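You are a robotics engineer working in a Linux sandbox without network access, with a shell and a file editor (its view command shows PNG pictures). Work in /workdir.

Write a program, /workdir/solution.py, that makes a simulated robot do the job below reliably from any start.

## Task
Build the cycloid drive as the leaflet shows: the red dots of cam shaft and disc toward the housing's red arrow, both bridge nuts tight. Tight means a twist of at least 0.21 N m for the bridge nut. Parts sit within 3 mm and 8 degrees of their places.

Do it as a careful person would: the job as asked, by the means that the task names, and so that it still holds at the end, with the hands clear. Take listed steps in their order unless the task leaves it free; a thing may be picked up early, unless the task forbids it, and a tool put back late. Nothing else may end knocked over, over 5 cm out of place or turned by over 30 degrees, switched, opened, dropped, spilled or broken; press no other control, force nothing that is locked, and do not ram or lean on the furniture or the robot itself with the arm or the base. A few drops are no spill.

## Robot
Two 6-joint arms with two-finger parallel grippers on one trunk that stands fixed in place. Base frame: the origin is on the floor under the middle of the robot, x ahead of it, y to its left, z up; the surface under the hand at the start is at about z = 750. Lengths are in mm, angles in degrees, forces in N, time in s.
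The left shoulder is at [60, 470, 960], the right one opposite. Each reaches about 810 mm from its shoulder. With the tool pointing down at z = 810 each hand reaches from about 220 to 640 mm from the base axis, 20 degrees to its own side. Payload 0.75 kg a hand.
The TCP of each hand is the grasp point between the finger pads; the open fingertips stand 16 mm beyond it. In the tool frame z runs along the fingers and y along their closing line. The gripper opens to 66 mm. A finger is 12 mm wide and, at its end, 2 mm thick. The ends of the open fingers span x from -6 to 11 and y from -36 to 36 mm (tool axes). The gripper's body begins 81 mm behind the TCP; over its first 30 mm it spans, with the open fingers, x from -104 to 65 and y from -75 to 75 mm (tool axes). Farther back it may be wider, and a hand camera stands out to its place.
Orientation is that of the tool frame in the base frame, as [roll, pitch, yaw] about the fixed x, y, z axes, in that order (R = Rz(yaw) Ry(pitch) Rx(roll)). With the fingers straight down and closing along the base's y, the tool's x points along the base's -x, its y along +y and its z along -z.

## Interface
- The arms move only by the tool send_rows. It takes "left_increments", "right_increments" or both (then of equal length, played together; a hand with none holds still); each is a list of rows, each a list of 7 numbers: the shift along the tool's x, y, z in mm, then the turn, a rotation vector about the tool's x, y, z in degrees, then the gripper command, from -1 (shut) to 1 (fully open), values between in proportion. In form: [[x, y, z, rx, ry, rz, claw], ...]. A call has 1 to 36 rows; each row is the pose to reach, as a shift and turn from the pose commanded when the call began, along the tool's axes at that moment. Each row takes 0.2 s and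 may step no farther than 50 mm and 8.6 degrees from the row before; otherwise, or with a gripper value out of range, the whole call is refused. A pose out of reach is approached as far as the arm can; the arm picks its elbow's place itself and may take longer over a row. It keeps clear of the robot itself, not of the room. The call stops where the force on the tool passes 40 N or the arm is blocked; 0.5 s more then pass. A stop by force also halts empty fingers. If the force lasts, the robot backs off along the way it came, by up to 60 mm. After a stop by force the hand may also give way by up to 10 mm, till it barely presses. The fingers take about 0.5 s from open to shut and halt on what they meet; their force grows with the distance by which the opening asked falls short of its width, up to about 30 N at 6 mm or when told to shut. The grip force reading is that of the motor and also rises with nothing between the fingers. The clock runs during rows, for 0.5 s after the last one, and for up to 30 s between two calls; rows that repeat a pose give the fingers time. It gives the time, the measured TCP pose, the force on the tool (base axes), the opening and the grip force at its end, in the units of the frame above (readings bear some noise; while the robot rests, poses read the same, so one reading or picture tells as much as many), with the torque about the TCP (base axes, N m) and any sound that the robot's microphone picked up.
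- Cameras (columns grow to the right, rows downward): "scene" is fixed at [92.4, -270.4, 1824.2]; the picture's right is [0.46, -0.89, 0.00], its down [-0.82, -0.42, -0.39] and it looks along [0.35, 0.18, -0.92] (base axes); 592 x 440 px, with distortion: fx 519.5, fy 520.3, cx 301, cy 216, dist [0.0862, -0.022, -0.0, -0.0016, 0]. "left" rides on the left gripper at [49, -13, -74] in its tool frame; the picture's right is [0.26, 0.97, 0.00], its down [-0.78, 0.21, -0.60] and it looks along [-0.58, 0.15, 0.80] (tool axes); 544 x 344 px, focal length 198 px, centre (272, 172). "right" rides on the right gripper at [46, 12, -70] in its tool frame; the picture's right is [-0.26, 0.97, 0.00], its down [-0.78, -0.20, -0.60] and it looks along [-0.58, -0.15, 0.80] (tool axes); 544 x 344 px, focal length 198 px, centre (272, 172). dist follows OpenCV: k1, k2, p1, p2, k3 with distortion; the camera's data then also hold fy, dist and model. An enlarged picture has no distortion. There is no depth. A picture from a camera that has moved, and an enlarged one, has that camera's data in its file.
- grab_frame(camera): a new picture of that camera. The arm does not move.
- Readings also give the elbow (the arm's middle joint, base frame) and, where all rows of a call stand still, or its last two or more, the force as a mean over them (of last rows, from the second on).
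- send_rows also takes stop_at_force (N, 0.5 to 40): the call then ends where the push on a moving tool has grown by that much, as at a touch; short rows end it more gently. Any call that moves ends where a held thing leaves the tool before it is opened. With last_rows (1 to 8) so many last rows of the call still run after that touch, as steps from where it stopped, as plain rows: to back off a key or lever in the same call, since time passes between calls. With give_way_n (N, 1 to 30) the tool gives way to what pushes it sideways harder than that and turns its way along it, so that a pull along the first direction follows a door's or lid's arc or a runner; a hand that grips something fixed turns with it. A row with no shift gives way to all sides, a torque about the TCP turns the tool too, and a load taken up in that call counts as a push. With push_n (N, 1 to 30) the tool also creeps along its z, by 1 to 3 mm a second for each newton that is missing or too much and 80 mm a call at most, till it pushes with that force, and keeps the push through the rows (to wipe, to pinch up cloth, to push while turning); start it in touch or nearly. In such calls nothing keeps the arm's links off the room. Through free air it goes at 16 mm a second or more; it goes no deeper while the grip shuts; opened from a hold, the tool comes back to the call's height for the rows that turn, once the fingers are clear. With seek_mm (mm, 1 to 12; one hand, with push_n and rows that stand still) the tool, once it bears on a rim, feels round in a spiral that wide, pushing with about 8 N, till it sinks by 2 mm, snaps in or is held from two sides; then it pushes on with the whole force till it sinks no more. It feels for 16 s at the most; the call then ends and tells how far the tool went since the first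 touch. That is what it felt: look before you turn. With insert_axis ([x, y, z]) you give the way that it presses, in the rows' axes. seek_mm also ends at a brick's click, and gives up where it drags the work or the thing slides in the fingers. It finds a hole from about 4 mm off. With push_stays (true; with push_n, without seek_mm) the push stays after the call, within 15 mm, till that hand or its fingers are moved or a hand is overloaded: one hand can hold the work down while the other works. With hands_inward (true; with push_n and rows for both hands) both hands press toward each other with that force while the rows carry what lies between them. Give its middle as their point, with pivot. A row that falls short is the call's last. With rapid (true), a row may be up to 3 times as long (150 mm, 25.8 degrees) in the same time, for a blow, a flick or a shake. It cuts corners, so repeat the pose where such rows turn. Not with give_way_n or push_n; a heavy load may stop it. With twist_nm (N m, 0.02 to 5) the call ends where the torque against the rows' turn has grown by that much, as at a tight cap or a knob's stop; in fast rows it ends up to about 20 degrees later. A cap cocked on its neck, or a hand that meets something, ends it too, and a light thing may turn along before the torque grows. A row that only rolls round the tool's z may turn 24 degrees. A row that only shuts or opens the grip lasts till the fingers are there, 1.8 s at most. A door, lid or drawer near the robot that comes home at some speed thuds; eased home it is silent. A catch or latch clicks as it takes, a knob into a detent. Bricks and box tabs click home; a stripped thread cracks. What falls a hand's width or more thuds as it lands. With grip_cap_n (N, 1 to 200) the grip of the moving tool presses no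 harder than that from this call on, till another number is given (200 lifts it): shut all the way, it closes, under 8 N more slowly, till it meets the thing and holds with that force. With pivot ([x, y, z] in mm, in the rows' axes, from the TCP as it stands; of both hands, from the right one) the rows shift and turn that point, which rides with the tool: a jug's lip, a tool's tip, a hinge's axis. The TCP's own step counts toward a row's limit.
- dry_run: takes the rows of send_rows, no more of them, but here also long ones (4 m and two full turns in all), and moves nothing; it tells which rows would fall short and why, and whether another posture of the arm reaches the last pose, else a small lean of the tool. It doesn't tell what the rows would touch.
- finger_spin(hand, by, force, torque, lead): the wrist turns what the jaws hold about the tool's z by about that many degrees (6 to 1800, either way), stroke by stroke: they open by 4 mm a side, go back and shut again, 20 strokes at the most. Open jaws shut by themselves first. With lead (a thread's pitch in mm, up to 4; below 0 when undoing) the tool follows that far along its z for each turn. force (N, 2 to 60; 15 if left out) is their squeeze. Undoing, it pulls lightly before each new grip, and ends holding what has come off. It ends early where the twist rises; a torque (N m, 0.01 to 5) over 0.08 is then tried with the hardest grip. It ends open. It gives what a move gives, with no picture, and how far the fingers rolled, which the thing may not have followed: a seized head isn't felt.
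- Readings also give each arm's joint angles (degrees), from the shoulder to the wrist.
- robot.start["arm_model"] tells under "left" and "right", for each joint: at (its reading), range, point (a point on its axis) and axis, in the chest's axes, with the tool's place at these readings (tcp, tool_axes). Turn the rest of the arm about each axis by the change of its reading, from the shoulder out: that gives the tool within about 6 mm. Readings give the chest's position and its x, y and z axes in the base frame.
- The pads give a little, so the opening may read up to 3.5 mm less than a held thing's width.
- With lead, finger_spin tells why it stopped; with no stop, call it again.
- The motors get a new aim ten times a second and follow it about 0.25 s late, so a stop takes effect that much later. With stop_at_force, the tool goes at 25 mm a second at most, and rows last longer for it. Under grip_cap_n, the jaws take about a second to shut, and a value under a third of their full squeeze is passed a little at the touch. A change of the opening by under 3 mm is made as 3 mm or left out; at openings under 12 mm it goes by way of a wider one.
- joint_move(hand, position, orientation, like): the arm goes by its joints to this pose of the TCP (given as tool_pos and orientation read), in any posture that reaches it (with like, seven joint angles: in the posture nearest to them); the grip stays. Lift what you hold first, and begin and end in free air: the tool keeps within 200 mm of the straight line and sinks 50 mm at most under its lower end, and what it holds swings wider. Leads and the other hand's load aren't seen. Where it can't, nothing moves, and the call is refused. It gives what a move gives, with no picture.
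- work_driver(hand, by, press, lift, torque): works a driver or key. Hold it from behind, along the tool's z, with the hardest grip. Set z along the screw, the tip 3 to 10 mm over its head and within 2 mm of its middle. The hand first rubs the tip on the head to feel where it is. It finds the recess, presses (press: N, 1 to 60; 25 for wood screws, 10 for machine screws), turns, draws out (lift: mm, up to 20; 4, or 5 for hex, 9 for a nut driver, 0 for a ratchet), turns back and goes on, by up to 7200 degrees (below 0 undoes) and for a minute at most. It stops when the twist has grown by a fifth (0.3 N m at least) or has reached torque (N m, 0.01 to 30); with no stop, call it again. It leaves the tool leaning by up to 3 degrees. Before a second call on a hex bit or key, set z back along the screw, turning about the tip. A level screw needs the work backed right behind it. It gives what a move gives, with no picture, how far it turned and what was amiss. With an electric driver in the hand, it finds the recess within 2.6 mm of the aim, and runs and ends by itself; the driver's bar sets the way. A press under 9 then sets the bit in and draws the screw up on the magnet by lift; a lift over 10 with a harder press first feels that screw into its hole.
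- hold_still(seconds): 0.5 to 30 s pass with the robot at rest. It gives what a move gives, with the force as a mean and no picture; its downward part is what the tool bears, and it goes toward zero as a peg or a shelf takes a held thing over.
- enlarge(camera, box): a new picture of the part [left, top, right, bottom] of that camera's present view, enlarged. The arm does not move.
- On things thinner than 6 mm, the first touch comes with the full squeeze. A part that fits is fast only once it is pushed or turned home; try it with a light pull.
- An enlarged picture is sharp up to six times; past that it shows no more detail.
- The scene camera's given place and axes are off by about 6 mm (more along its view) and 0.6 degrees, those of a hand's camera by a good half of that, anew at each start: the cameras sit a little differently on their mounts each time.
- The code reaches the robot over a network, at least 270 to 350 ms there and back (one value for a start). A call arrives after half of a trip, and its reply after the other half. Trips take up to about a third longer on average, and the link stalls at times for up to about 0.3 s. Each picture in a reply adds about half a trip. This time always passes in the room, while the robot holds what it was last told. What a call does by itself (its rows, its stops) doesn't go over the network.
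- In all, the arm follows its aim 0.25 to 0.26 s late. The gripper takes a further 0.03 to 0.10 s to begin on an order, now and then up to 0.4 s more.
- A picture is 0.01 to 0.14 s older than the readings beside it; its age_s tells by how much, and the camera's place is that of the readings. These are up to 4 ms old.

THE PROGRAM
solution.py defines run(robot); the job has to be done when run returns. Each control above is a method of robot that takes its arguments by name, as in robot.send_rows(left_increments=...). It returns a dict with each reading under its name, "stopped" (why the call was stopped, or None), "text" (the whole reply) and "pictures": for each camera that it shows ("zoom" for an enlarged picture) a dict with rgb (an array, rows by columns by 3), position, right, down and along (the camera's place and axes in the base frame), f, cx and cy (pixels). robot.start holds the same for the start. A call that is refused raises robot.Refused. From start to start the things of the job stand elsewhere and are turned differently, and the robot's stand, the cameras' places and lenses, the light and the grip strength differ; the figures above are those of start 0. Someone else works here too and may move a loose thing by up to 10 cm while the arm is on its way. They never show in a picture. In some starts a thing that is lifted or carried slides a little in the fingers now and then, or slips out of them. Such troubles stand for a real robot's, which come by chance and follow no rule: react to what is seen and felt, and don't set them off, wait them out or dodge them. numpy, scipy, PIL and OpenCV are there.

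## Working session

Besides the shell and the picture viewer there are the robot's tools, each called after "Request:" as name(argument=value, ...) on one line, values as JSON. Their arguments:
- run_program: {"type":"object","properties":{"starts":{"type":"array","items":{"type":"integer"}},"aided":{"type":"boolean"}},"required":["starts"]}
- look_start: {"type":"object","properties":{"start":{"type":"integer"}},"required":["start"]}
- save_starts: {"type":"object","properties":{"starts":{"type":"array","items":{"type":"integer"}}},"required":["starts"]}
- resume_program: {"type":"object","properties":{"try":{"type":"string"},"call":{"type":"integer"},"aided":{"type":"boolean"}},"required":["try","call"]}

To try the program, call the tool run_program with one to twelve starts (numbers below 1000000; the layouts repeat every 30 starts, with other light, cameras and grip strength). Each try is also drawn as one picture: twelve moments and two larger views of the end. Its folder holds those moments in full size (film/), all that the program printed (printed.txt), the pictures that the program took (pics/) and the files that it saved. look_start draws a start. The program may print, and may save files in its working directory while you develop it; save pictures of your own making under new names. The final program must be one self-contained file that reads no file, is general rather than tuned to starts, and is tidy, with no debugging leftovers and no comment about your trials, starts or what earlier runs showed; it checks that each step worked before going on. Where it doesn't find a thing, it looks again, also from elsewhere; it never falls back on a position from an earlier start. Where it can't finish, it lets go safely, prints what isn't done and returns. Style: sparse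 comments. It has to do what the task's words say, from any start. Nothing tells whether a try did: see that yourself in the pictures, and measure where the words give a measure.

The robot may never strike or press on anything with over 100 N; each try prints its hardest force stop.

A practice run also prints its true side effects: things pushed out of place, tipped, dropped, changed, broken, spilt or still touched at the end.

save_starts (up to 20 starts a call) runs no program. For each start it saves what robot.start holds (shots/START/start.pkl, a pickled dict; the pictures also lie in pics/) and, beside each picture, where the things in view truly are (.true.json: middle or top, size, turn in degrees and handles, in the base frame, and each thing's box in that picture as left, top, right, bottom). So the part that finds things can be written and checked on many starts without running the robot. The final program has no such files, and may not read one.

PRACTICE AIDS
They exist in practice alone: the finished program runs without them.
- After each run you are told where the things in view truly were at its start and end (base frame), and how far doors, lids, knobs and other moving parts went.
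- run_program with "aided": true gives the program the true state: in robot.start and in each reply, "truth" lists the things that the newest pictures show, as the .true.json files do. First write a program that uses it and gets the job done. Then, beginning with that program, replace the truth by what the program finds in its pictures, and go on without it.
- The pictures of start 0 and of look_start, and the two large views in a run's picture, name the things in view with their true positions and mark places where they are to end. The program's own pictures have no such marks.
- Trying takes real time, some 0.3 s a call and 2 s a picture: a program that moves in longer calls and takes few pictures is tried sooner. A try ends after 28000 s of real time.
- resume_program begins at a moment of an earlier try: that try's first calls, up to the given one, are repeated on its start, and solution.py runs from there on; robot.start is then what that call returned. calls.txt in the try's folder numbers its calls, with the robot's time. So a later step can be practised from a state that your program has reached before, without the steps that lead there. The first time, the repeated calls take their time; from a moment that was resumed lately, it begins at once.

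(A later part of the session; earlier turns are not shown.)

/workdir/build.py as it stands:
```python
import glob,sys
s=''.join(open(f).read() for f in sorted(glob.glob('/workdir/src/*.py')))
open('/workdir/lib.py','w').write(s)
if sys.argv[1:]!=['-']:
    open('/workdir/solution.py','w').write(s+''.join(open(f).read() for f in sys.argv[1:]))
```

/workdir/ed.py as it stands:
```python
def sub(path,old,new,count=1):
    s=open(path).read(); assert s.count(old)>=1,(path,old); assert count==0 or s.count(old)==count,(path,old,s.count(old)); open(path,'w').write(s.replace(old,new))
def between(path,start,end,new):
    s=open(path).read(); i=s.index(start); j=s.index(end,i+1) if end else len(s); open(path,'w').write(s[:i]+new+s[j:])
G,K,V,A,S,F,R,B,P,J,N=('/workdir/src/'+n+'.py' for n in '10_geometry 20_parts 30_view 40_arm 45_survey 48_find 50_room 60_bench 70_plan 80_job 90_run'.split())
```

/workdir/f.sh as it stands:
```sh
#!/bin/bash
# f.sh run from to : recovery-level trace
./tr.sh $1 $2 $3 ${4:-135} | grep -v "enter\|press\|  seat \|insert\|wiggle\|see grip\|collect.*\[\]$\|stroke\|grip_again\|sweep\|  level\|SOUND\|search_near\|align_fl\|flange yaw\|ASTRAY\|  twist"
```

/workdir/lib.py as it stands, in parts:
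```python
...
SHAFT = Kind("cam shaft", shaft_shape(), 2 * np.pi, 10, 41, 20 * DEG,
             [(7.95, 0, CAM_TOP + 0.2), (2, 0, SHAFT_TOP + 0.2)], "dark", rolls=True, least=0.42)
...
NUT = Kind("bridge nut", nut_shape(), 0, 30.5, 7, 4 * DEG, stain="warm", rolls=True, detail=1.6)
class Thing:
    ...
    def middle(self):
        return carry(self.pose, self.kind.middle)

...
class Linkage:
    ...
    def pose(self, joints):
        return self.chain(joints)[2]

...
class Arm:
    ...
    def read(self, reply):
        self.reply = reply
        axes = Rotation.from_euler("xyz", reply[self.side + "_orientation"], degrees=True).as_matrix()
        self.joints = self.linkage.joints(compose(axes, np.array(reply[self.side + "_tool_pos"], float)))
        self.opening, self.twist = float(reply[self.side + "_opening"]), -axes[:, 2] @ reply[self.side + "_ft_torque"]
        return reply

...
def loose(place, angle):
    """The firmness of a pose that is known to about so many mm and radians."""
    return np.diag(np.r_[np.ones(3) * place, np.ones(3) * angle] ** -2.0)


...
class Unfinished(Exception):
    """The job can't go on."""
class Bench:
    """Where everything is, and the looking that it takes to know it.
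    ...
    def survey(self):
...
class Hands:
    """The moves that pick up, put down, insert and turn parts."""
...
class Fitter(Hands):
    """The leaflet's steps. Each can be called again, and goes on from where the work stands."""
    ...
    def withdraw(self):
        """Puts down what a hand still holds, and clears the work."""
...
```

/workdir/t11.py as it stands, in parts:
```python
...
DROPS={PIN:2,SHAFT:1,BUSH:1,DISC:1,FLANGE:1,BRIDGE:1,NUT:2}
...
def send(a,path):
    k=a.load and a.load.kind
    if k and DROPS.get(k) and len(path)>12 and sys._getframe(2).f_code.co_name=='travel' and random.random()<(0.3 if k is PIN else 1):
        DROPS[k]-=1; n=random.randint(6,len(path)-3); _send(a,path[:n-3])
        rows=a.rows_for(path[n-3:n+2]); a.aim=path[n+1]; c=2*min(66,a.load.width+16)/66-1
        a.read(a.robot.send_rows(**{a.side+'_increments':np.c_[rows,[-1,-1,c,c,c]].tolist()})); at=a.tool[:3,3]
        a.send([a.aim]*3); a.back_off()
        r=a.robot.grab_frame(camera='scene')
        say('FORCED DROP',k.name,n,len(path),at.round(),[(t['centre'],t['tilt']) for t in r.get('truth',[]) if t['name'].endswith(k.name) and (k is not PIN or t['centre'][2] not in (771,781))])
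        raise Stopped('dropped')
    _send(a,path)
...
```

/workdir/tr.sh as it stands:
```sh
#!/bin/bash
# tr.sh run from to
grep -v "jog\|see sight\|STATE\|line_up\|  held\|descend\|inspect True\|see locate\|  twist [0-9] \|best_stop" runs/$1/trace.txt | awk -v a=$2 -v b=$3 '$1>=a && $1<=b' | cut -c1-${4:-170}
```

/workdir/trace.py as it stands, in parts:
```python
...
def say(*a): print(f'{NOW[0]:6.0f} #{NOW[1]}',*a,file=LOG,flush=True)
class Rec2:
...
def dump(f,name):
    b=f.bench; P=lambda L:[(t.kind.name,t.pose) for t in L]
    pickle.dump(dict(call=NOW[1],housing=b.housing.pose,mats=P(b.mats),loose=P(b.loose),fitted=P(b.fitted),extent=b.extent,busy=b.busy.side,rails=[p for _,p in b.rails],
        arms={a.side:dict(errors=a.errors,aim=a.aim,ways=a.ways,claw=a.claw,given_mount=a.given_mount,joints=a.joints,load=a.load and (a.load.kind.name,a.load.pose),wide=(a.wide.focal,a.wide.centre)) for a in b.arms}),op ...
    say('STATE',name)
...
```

View /workdir/v/m.png

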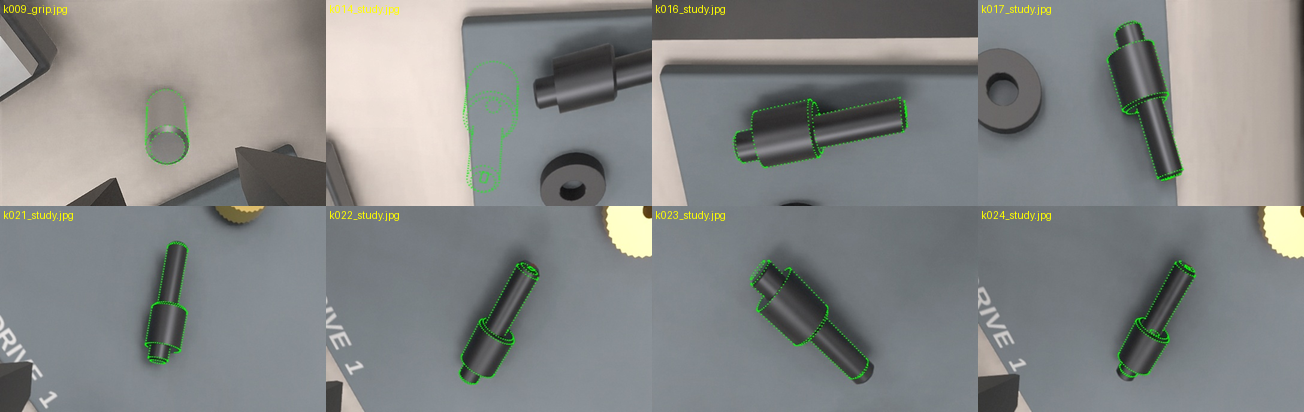

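```bash
cd /workdir; cat > /tmp/e.py <<'EOF'
exec(open('/workdir/ed.py').read())
sub('/workdir/t11.py',"sys._getframe(2).f_code.co_name=='travel' and","sys._getframe(2).f_code.co_name=='travel' and sys._getframe(3).f_code.co_name=='insert' and")
sub('/workdir/t11.py',"DROPS[k]-=1; n=random.randint(6,len(path)-3)","DROPS[k]-=1; n=random.randint(6,min(30,len(path)-3))")
EOF
python3 /tmp/e.py; cat >> t11.py <<'EOF'
_scr2=scrutinise
def scrutinise(thing,views,others):
    if thing.kind in (SHAFT,NUT) and thing.pose[2,2]<0.9 or thing.kind is NUT:
        pickle.dump(dict(kind=thing.kind.name,pose=thing.pose,k=NK[0],views=[(v.rgb,v.focal,v.centre,v.pose,v.screens) and (v.rgb,v.focal,v.centre,v.pose,v.arm.mount) for v in views]),open(f'study_{NOW[1]}.pkl','wb'))
    return _scr2(thing,views,others)
EOF
cat > t12.py <<'EOF'
DROPS.clear(); DROPS[SHAFT]=3; DROPS[NUT]=3
def search(b,kind): raise Unfinished('FULL SEARCH needed')
Bench.search=search
_st=Hands.start_thread
def start_thread(*a): raise Unfinished('nut upright at the seat')
Hands.start_thread=start_thread
def run(robot):
    f=Fitter(Rec2(robot))
    try:
        f.bench.survey()
        for step in (f.fit_shaft,f.fit_nuts):
            try: step(); print(step.__name__,'ok')
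            except Unfinished as e: print(e); f.withdraw(); f.lost.clear()
            if step==f.fit_shaft: f.bench.loose.remove(max([t for t in f.bench.loose if t.kind is NUT],key=lambda t:t.middle[1])) if 0 else None
    except Exception: say(traceback.format_exc()); print('CRASH',traceback.format_exc()[-300:])
EOF
python3 build.py trace.py t11.py t12.py
```

```text
(no output)
```

Request:
run_program(starts=[22,23,24,25], aided=true)

```text
start 22: the program ran to its end; ended at 912 s after 486 calls; force stops 0; side effects: none; picture: runs/040_start22/film.png
truly, at the start (base frame, mm): drive housing middle [292.0, -39.0, 786.0], turned 146.0 degrees; ring pin middle [326.0, 324.0, 771.0], turned 177.0 degrees; ring pin middle [277.0, 212.0, 771.0], turned 106.0 degrees; ring pin middle [359.0, 344.0, 771.0], turned -74.0 degrees; ring pin middle [391.0, 192.0, 771.0], turned -176.0 degrees; ring pin middle [275.0, 338.0, 771.0], turned 23.0 degrees; ring pin middle [389.0, 387.0, 756.0], turned -171.0 degrees; ring pin middle [337.0, 207.0, 771.0], turned 67.0 degrees; ring pin middle [440.0, 346.0, 771.0], turned 124.0 degrees; ring pin middle [346.0, 283.0, 771.0], turned -67.0 degrees; cam shaft middle [450.0, 175.0, 786.0], turned -63.0 degrees; bronze bush middle [328.0, 166.0, 768.0], turned -119.0 degrees; lobed disc middle [301.0, -219.0, 766.0], turned -88.0 degrees; output flange middle [295.0, -416.0, 779.0], turned -125.0 degrees; bridge plate middle [431.0, -348.0, 770.0], turned -87.0 degrees; bridge nut middle [264.0, 296.0, 765.0], turned -106.0 degrees
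truly, at the end (base frame, mm): drive housing middle [292.0, -39.0, 786.0], turned 146.0 degrees; ring pin middle [326.0, 324.0, 771.0], turned 178.0 degrees; ring pin middle [243.0, 233.0, 764.0], turned 57.0 degrees; ring pin middle [359.0, 343.0, 771.0], turned -74.0 degrees; ring pin middle [391.0, 192.0, 771.0], turned -176.0 degrees; ring pin middle [275.0, 338.0, 771.0], turned 23.0 degrees; ring pin middle [389.0, 387.0, 756.0], turned -171.0 degrees; ring pin middle [363.0, 207.0, 764.0], turned 105.0 degrees; ring pin middle [440.0, 346.0, 771.0], turned 125.0 degrees; ring pin middle [346.0, 283.0, 771.0], turned -67.0 degrees; cam shaft middle [278.0, 16.0, 785.0], turned 146.0 degrees; bronze bush middle [329.0, 165.0, 768.0], turned -119.0 degrees; lobed disc middle [301.0, -219.0, 766.0], turned -88.0 degrees; output flange middle [295.0, -416.0, 779.0], turned -125.0 degrees; bridge plate middle [431.0, -348.0, 770.0], turned -87.0 degrees; bridge nut middle [326.0, 219.0, 765.0], turned -76.0 degrees
FULL SEARCH needed
nut upright at the seat

start 23: the program ran to its end; ended at 1026 s after 521 calls; force stops 0; side effects: none; picture: runs/040_start23/film.png
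truly, at the start (base frame, mm): drive housing middle [405.0, -15.0, 786.0], turned -128.0 degrees; ring pin middle [438.0, 335.0, 771.0], turned -137.0 degrees; ring pin middle [459.0, 276.0, 771.0], turned -146.0 degrees; ring pin middle [391.0, 425.0, 763.0], turned 91.0 degrees; ring pin middle [406.0, 362.0, 771.0], turned -81.0 degrees; ring pin middle [382.0, 266.0, 771.0], turned 109.0 degrees; ring pin middle [349.0, 409.0, 771.0], turned 141.0 degrees; ring pin middle [464.0, 242.0, 771.0], turned 93.0 degrees; ring pin middle [334.0, 352.0, 771.0], turned 154.0 degrees; ring pin middle [363.0, 237.0, 771.0], turned 108.0 degrees; cam shaft middle [317.0, 220.0, 778.0], turned 106.0 degrees; bronze bush middle [317.0, 313.0, 764.0], turned -100.0 degrees; lobed disc middle [337.0, -214.0, 768.0], turned 54.0 degrees; output flange middle [385.0, -335.0, 779.0], turned -86.0 degrees; bridge plate middle [510.0, -299.0, 770.0], turned -101.0 degrees; bridge nut middle [441.0, 420.0, 759.0], turned -10.0 degrees
truly, at the end (base frame, mm): drive housing middle [405.0, -15.0, 786.0], turned -128.0 degrees; ring pin middle [438.0, 335.0, 771.0], turned -137.0 degrees; ring pin middle [459.0, 276.0, 771.0], turned -146.0 degrees; ring pin middle [391.0, 425.0, 763.0], turned 91.0 degrees; ring pin middle [406.0, 362.0, 771.0], turned -81.0 degrees; ring pin middle [382.0, 266.0, 771.0], turned 109.0 degrees; ring pin middle [349.0, 409.0, 771.0], turned 141.0 degrees; ring pin middle [464.0, 242.0, 771.0], turned 93.0 degrees; ring pin middle [334.0, 352.0, 771.0], turned 154.0 degrees; ring pin middle [363.0, 237.0, 771.0], turned 108.0 degrees; cam shaft middle [403.0, -13.0, 796.0], turned -126.0 degrees; bronze bush middle [317.0, 313.0, 764.0], turned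 -100.0 degrees; lobed disc middle [334.0, -217.0, 768.0], turned 55.0 degrees; output flange middle [384.0, -338.0, 779.0], turned -86.0 degrees; bridge plate middle [508.0, -301.0, 770.0], turned -101.0 degrees; bridge nut middle [441.0, 420.0, 759.0], turned -10.0 degrees
g ok
nut upright at the seat

start 24: the program ran to its end; ended at 953 s after 494 calls; force stops 1, the hardest at 45 N; side effects: cd nut0 is still touched; picture: runs/040_start24/film.png
truly, at the start (base frame, mm): drive housing middle [346.0, -97.0, 786.0], turned -17.0 degrees; ring pin middle [336.0, 197.0, 771.0], turned -55.0 degrees; ring pin middle [241.0, 109.0, 771.0], turned -63.0 degrees; ring pin middle [405.0, 260.0, 771.0], turned 89.0 degrees; ring pin middle [331.0, 112.0, 771.0], turned -113.0 degrees; ring pin middle [246.0, 142.0, 771.0], turned 39.0 degrees; ring pin middle [336.0, 147.0, 771.0], turned 57.0 degrees; ring pin middle [374.0, 210.0, 771.0], turned -45.0 degrees; ring pin middle [442.0, 252.0, 771.0], turned 123.0 degrees; ring pin middle [236.0, 259.0, 771.0], turned -153.0 degrees; cam shaft middle [426.0, 72.0, 786.0], turned 167.0 degrees; bronze bush middle [477.0, 208.0, 765.0], turned -84.0 degrees; lobed disc middle [229.0, -336.0, 766.0], turned -83.0 degrees; output flange middle [340.0, -515.0, 779.0], turned -100.0 degrees; bridge plate middle [429.0, -439.0, 770.0], turned -87.0 degrees; bridge nut middle [292.0, 254.0, 765.0], turned 3.0 degrees
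truly, at the end (base frame, mm): drive housing middle [346.0, -97.0, 786.0], turned -17.0 degrees; ring pin middle [336.0, 197.0, 771.0], turned -55.0 degrees; ring pin middle [241.0, 109.0, 771.0], turned -63.0 degrees; ring pin middle [405.0, 260.0, 771.0], turned 89.0 degrees; ring pin middle [331.0, 112.0, 771.0], turned -113.0 degrees; ring pin middle [246.0, 142.0, 771.0], turned 39.0 degrees; ring pin middle [336.0, 147.0, 771.0], turned 57.0 degrees; ring pin middle [374.0, 210.0, 771.0], turned -45.0 degrees; ring pin middle [442.0, 252.0, 771.0], turned 123.0 degrees; ring pin middle [236.0, 259.0, 771.0], turned -153.0 degrees; cam shaft middle [300.0, -285.0, 759.0], turned -39.0 degrees; bronze bush middle [477.0, 208.0, 765.0], turned -84.0 degrees; lobed disc middle [229.0, -336.0, 766.0], turned -83.0 degrees; output flange middle [340.0, -515.0, 779.0], turned -100.0 degrees; bridge plate middle [429.0, -439.0, 770.0], turned -87.0 degrees; bridge nut middle [320.0, -480.0, 972.0], turned -43.0 degrees
FULL SEARCH needed
nut upright at the seat

start 25: the program ran to its end; ended at 940 s after 486 calls; force stops 0; side effects: none; picture: runs/040_start25/film.png
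truly, at the start (base frame, mm): drive housing middle [387.0, 4.0, 786.0], turned -155.0 degrees; ring pin middle [289.0, 427.0, 756.0], turned 4.0 degrees; ring pin middle [502.0, 395.0, 771.0], turned 67.0 degrees; ring pin middle [326.0, 425.0, 763.0], turned -128.0 degrees; ring pin middle [258.0, 347.0, 756.0], turned 91.0 degrees; ring pin middle [483.0, 264.0, 771.0], turned 25.0 degrees; ring pin middle [346.0, 391.0, 771.0], turned -41.0 degrees; ring pin middle [287.0, 315.0, 771.0], turned -109.0 degrees; ring pin middle [472.0, 419.0, 763.0], turned 68.0 degrees; ring pin middle [281.0, 285.0, 771.0], turned 17.0 degrees; cam shaft middle [532.0, 269.0, 778.0], turned 3.0 degrees; bronze bush middle [399.0, 156.0, 764.0], turned 128.0 degrees; lobed disc middle [303.0, -184.0, 768.0], turned 59.0 degrees; output flange middle [381.0, -393.0, 779.0], turned 169.0 degrees; bridge plate middle [460.0, -293.0, 770.0], turned -85.0 degrees; bridge nut middle [337.0, 336.0, 765.0], turned -116.0 degrees
truly, at the end (base frame, mm): drive housing middle [387.0, 4.0, 786.0], turned -155.0 degrees; ring pin middle [289.0, 427.0, 756.0], turned 4.0 degrees; ring pin middle [503.0, 397.0, 771.0], turned 69.0 degrees; ring pin middle [326.0, 425.0, 763.0], turned -128.0 degrees; ring pin middle [258.0, 347.0, 756.0], turned 91.0 degrees; ring pin middle [347.0, 390.0, 771.0], turned -39.0 degrees; ring pin middle [290.0, 312.0, 771.0], turned -108.0 degrees; ring pin middle [472.0, 419.0, 763.0], turned 68.0 degrees; ring pin middle [269.0, 280.0, 756.0], turned 94.0 degrees; cam shaft middle [385.0, 6.0, 796.0], turned -155.0 degrees; bronze bush middle [396.0, 155.0, 763.0], turned 135.0 degrees; lobed disc middle [303.0, -184.0, 768.0], turned 59.0 degrees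; output flange middle [381.0, -393.0, 779.0], turned 169.0 degrees; bridge plate middle [460.0, -293.0, 770.0], turned -85.0 degrees; bridge nut middle [365.0, 122.0, 757.0], turned 82.0 degrees; bridge nut middle [310.0, 121.0, 757.0], turned 94.0 degrees
g ok
nut upright at the seat
```

```bash
cd /workdir; for s in 22 24; do echo == $s; ./f.sh 040_start$s 200 1400 128 | grep -v "collect\|any_grip\|locate\|BARRED" | cut -c3- | tail -32; done
```

```text
== 22
 285 #152   study cam shaft k0 n2 sc 0.76 [452.55 178.35 785.82] lean 0.1 d [-0.72  0.07 -0.03  0.06 -0.05  0.84]
 301 #160   grip left cam shaft [453. 178. 786.] lean 0 tilt 0 [ 0.64 -0.56  0.04 -0.64 -0.84 -0.06] F[-1.  1.  0.] op8.6
 310 #166 FORCED DROP cam shaft 11 30 [425. 113. 901.] [([439.0, 148.0, 786.0], 0)]
 373 #200   study cam shaft k3 n2 sc 0.74 [441.64 150.72 785.29] lean 0.1 d [ 0.01 -0.09 -0.56  0.07 -0.02 -0.76]
 387 #208   grip left cam shaft [442. 151. 786.] lean 0 tilt 0 [ 0.18  0.11  1.43 -0.53 -0.5  -0.01] F[ 1. -2.  0.] op8.6
 398 #214 FORCED DROP cam shaft 20 28 [324. -11. 899.] [([339.0, 42.0, 759.0], 90)]
 462 #248   study cam shaft k6 n2 sc 0.60 [339.56  43.76 761.34] lean 89.4 d [  -1.75   -0.32    7.5  -128.64  100.71   -4.21]
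 474 #252   study cam shaft k8 n2 sc 0.52 [338.86  42.4  756.07] lean 89.6 d [ -0.75  -1.43  -6.07  86.75 -67.49  -0.55]
 489 #259   grip left cam shaft [339.  42. 757.] lean 90 tilt 52 [-0.35  1.6  -1.98  0.77  0.19  0.11] F[-0.  1.  4.] op8.6
 502 #265 FORCED DROP cam shaft 27 36 [305. -19. 952.] [([278.0, 16.0, 785.0], 90)]
 517 #276   confirm False
 563 #305   install raised Unfinished('FULL SEARCH needed')
 581 #311   study bridge nut k15 n2 sc 0.87 [262.54 298.17 766.73] lean 1.3 d [ 0.35  0.84  1.23 -1.01 -0.88 -0.24]
 593 #318   grip left bridge nut [263. 298. 766.] lean 0 tilt 0 [-0.64  0.43 -1.35 -0.15 -0.18  0.27] F[-0.  2.  1.] op29.5
 603 #324 FORCED DROP bridge nut 14 25 [288. 148. 881.] [([326.0, 219.0, 765.0], 180)]
 666 #358   study bridge nut k18 n2 sc 0.39 [312.49 147.75 772.45] lean 62.3 d [ 2.11 -2.34  2.86  9.09 -0.15  0.25]
 677 #362   study bridge nut k20 n2 sc 0.88 [430.24 236.08 767.68] lean 1.1 d [-0.32 -1.07  2.18 -0.58 -0.96 -0.27]
 691 #370   grip left bridge nut [430. 236. 766.] lean 0 tilt 0 [ 0.41 -0.18  1.09 -0.34 -0.56 -0.06] F[0. 1. 0.] op29.2
 701 #376 FORCED DROP bridge nut 12 21 [357. 104. 867.] [([326.0, 219.0, 765.0], 180)]
 759 #408   study bridge nut k23 n2 sc 0.78 [324.97 221.27 766.81] lean 178.8 d [  -1.31    1.83   15.68 -160.41    2.59  -20.
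 770 #412   study bridge nut k25 n2 sc 0.37 [344.84 146.61 773.29] lean 61.6 d [-4.27 -3.05  3.97 10.96 -0.48 -0.06]
 780 #416   study bridge nut k27 n2 sc 0.36 [318.61  22.69 787.98] lean 111.6 d [ -12.1    -7.68    4.36  -33.93  -52.02 -166.
 790 #420   study bridge nut k29 n2 sc 0.88 [395.45 160.7  767.26] lean 1.2 d [ 0.49 -0.16  1.76 -0.97 -0.72 -0.18]
 804 #428   grip left bridge nut [395. 161. 766.] lean 0 tilt 0 [-1.95  0.52 -0.62  0.09  0.16 -0.06] F[-2.  2.  5.] op29.5
 813 #434 FORCED DROP bridge nut 8 18 [383. 136. 868.] [([326.0, 219.0, 765.0], 180)]
 875 #468   study bridge nut k32 n2 sc 0.88 [395.9  160.94 767.26] lean 1.3 d [ 0.34 -0.42  1.76 -0.93 -0.86 -0.25]
 887 #475   grip left bridge nut [396. 161. 766.] lean 0 tilt 0 [-0.48  1.25 -1.05  0.11 -0.07  0.32] F[-1.  2.  4.] op29.5
 891 #478   install raised Unfinished('nut upright at the seat')
 908 #485   set_down [250. 160. 758.] 0 True
== 24
 312 #159   study ring pin k0 n2 sc 0.84 [242.49 110.1  771.08] lean 0.2 d [ 0.44 -0.4   0.85  0.34  1.3   0.02]
 321 #163   study cam shaft k2 n2 sc 0.82 [425.81  71.49 785.11] lean 0.1 d [-0.1   0.64 -0.74  0.12 -0.   -0.14]
 342 #172   grip right cam shaft [426.  71. 786.] lean 0 tilt 21 [ 1.27  0.81  0.9   0.52 -0.84 -0.12] F[3. 3. 4.] op8.6
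 355 #178 FORCED DROP cam shaft 30 35 [348. -86. 906.] [([315.0, -117.0, 785.0], 90)]
 367 #189   confirm False
 431 #221   study cam shaft k9 n2 sc 0.67 [ 316.97 -114.06  787.49] lean 89.5 d [  0.62  -0.78   6.51 127.99 117.9    0.23]
 442 #225   study cam shaft k11 n2 sc 0.65 [ 316.63 -113.01  787.71] lean 89.5 d [-0.34  1.04 -0.27 -0.18  0.55 -0.03]
 458 #233   grip right cam shaft [ 317. -113.  788.] lean 90 tilt 52 [-0.58  0.85 -0.19  0.43  0.09  0.07] F[-1. -2.  3.] op8.
 469 #239 FORCED DROP cam shaft 14 28 [371. -92. 894.] [([374.0, -99.0, 785.0], 90)]
 530 #269   study cam shaft k14 n2 sc 0.67 [374.48 -95.9  781.87] lean 89.6 d [ 0.4  -1.14  1.11  2.62  2.32  0.39]
 541 #273   study cam shaft k16 n2 sc 0.68 [374.22 -95.02 782.21] lean 89.5 d [-0.25  0.87 -0.34 -0.56  0.23 -0.01]
 557 #281   grip right cam shaft [374. -95. 782.] lean 90 tilt 52 [-0.25 -0.02  0.95  0.21 -0.02 -0.11] F[-2. -3.  3.] op8.6
 570 #287 FORCED DROP cam shaft 22 35 [ 341. -126.  901.] [([297.0, -287.0, 759.0], 90)]
 620 #318   install raised Unfinished('FULL SEARCH needed')
 638 #323   study bridge nut k19 n2 sc 0.88 [292.93 255.6  767.12] lean 0.8 d [ 0.52 -0.55  1.62 -0.62 -0.49 -0.33]
 653 #331   grip left bridge nut [293. 256. 766.] lean 0 tilt 7 [ 1.42 -1.02  0.8  -0.45 -0.67 -0.35] F[-2.  2.  1.] op29.2
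 662 #337 FORCED DROP bridge nut 8 19 [323. 182. 880.] [([292.0, 254.0, 765.0], 0)]
 709 #367   study bridge nut k22 n2 sc 0.88 [292.67 255.51 767.14] lean 0.9 d [ 1.13 -1.11  1.64 -0.72 -0.47 -0.24]
 723 #374   grip left bridge nut [293. 256. 766.] lean 0 tilt 7 [-0.7   0.69 -0.91  0.02 -0.01  0.09] F[-3.  2.  5.] op29.5
 732 #380 FORCED DROP bridge nut 10 19 [336. 108. 886.] [([309.0, 216.0, 765.0], 0)]
 792 #412   study bridge nut k25 n2 sc 0.89 [310.25 218.13 766.93] lean 1.1 d [ 1.17 -0.49  1.43 -0.89 -0.58 -0.15]
 806 #420   grip left bridge nut [310. 218. 766.] lean 0 tilt 7 [ 0.31 -0.42 -0.15 -0.24 -0.45 -0.02] F[-2.  2.  0.] op29.5
 817 #426 FORCED DROP bridge nut 15 18 [276. -76. 869.] [([326.0, 5.0, 757.0], 0), ([432.0, 142.0, 765.0], 0)]
 831 #437   confirm False
 896 #471   study bridge nut k36 n2 sc 0.89 [327.15   7.74 758.51] lean 1.1 d [-0.01  0.27  1.01 -0.99 -0.53 -0.04]
 924 #484   grip right bridge nut [327.   8. 758.] lean 0 tilt 0 [0.08 0.27 2.12 0.33 0.11 0.13] F[2. 3. 5.] op29.2
 931 #487   install raised Unfinished('nut upright at the seat')
 945 #491 STOPPED send_rows stopped in row 4 (right hand): the force on the tool passed its limit at 45 N (the readings are fr
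 949 #493   set_down raised Stopped('stopped in row 4 (right hand): the force on the tool passed its limit at 45 N (the readin
```

```bash
cd /workdir; ls; wc src/*; cat build.py; cat f.sh; cat tr.sh
```

```text
__pycache__
an1.py
an2.py
an3.py
an4.py
build.py
c1.py
c2.py
c3.py
cal.pkl
cal8.pkl
cal9.pkl
d9.py
dev.py
e1.py
e2.py
e2a.txt
e2b.txt
e3.py
e4.py
e5.py
e6.py
e7.py
ed.py
f.sh
f1.py
f2.pkl
f2.py
f3.py
f4.py
g1.py
g10.py
g11.py
g2.py
g3.py
g4.py
g5.py
g6.py
g7.py
g8.py
g9.py
inhand.pkl
kin.py
lib.py
m1.py
m2.py
m3.py
m4.py
mats30.pkl
metro.py
montage.py
off.py
pics
runs
sh1.py
shots
solution.py
src
src_bak1
src_bak2
src_bak3
src_bak4
st1.py
st2.py
start0
t1.py
t10.py
t11.py
t12.py
t2.py
t3.py
t4.py
t5.py
t6.py
t7.py
t8.py
t9.py
top.py
top.txt
tr.sh
trace.py
v
v1.py
v2.py
why.py
   200    771   6404 src/10_geometry.py
   205   1037   8282 src/20_parts.py
   207   1248  10169 src/30_view.py
   291   1715  14545 src/40_arm.py
    89    543   4344 src/45_survey.py
   262   1824  13828 src/48_find.py
   124    773   6040 src/50_room.py
   258   1479  13320 src/60_bench.py
   169   1260   9711 src/70_plan.py
   501   2628  23512 src/80_job.py
    20     87    841 src/90_run.py
  2326  13365 110996 total
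import glob,sys
s=''.join(open(f).read() for f in sorted(glob.glob('/workdir/src/*.py')))
open('/workdir/lib.py','w').write(s)
if sys.argv[1:]!=['-']:
    open('/workdir/solution.py','w').write(s+''.join(open(f).read() for f in sys.argv[1:]))
#!/bin/bash
# f.sh run from to : recovery-level trace
./tr.sh $1 $2 $3 ${4:-135} | grep -v "enter\|press\|  seat \|insert\|wiggle\|see grip\|collect.*\[\]$\|stroke\|grip_again\|sweep\|  level\|SOUND\|search_near\|align_fl\|flange yaw\|ASTRAY\|  twist"
#!/bin/bash
# tr.sh run from to
grep -v "jog\|see sight\|STATE\|line_up\|  held\|descend\|inspect True\|see locate\|  twist [0-9] \|best_stop" runs/$1/trace.txt | awk -v a=$2 -v b=$3 '$1>=a && $1<=b' | cut -c1-${4:-170}
```

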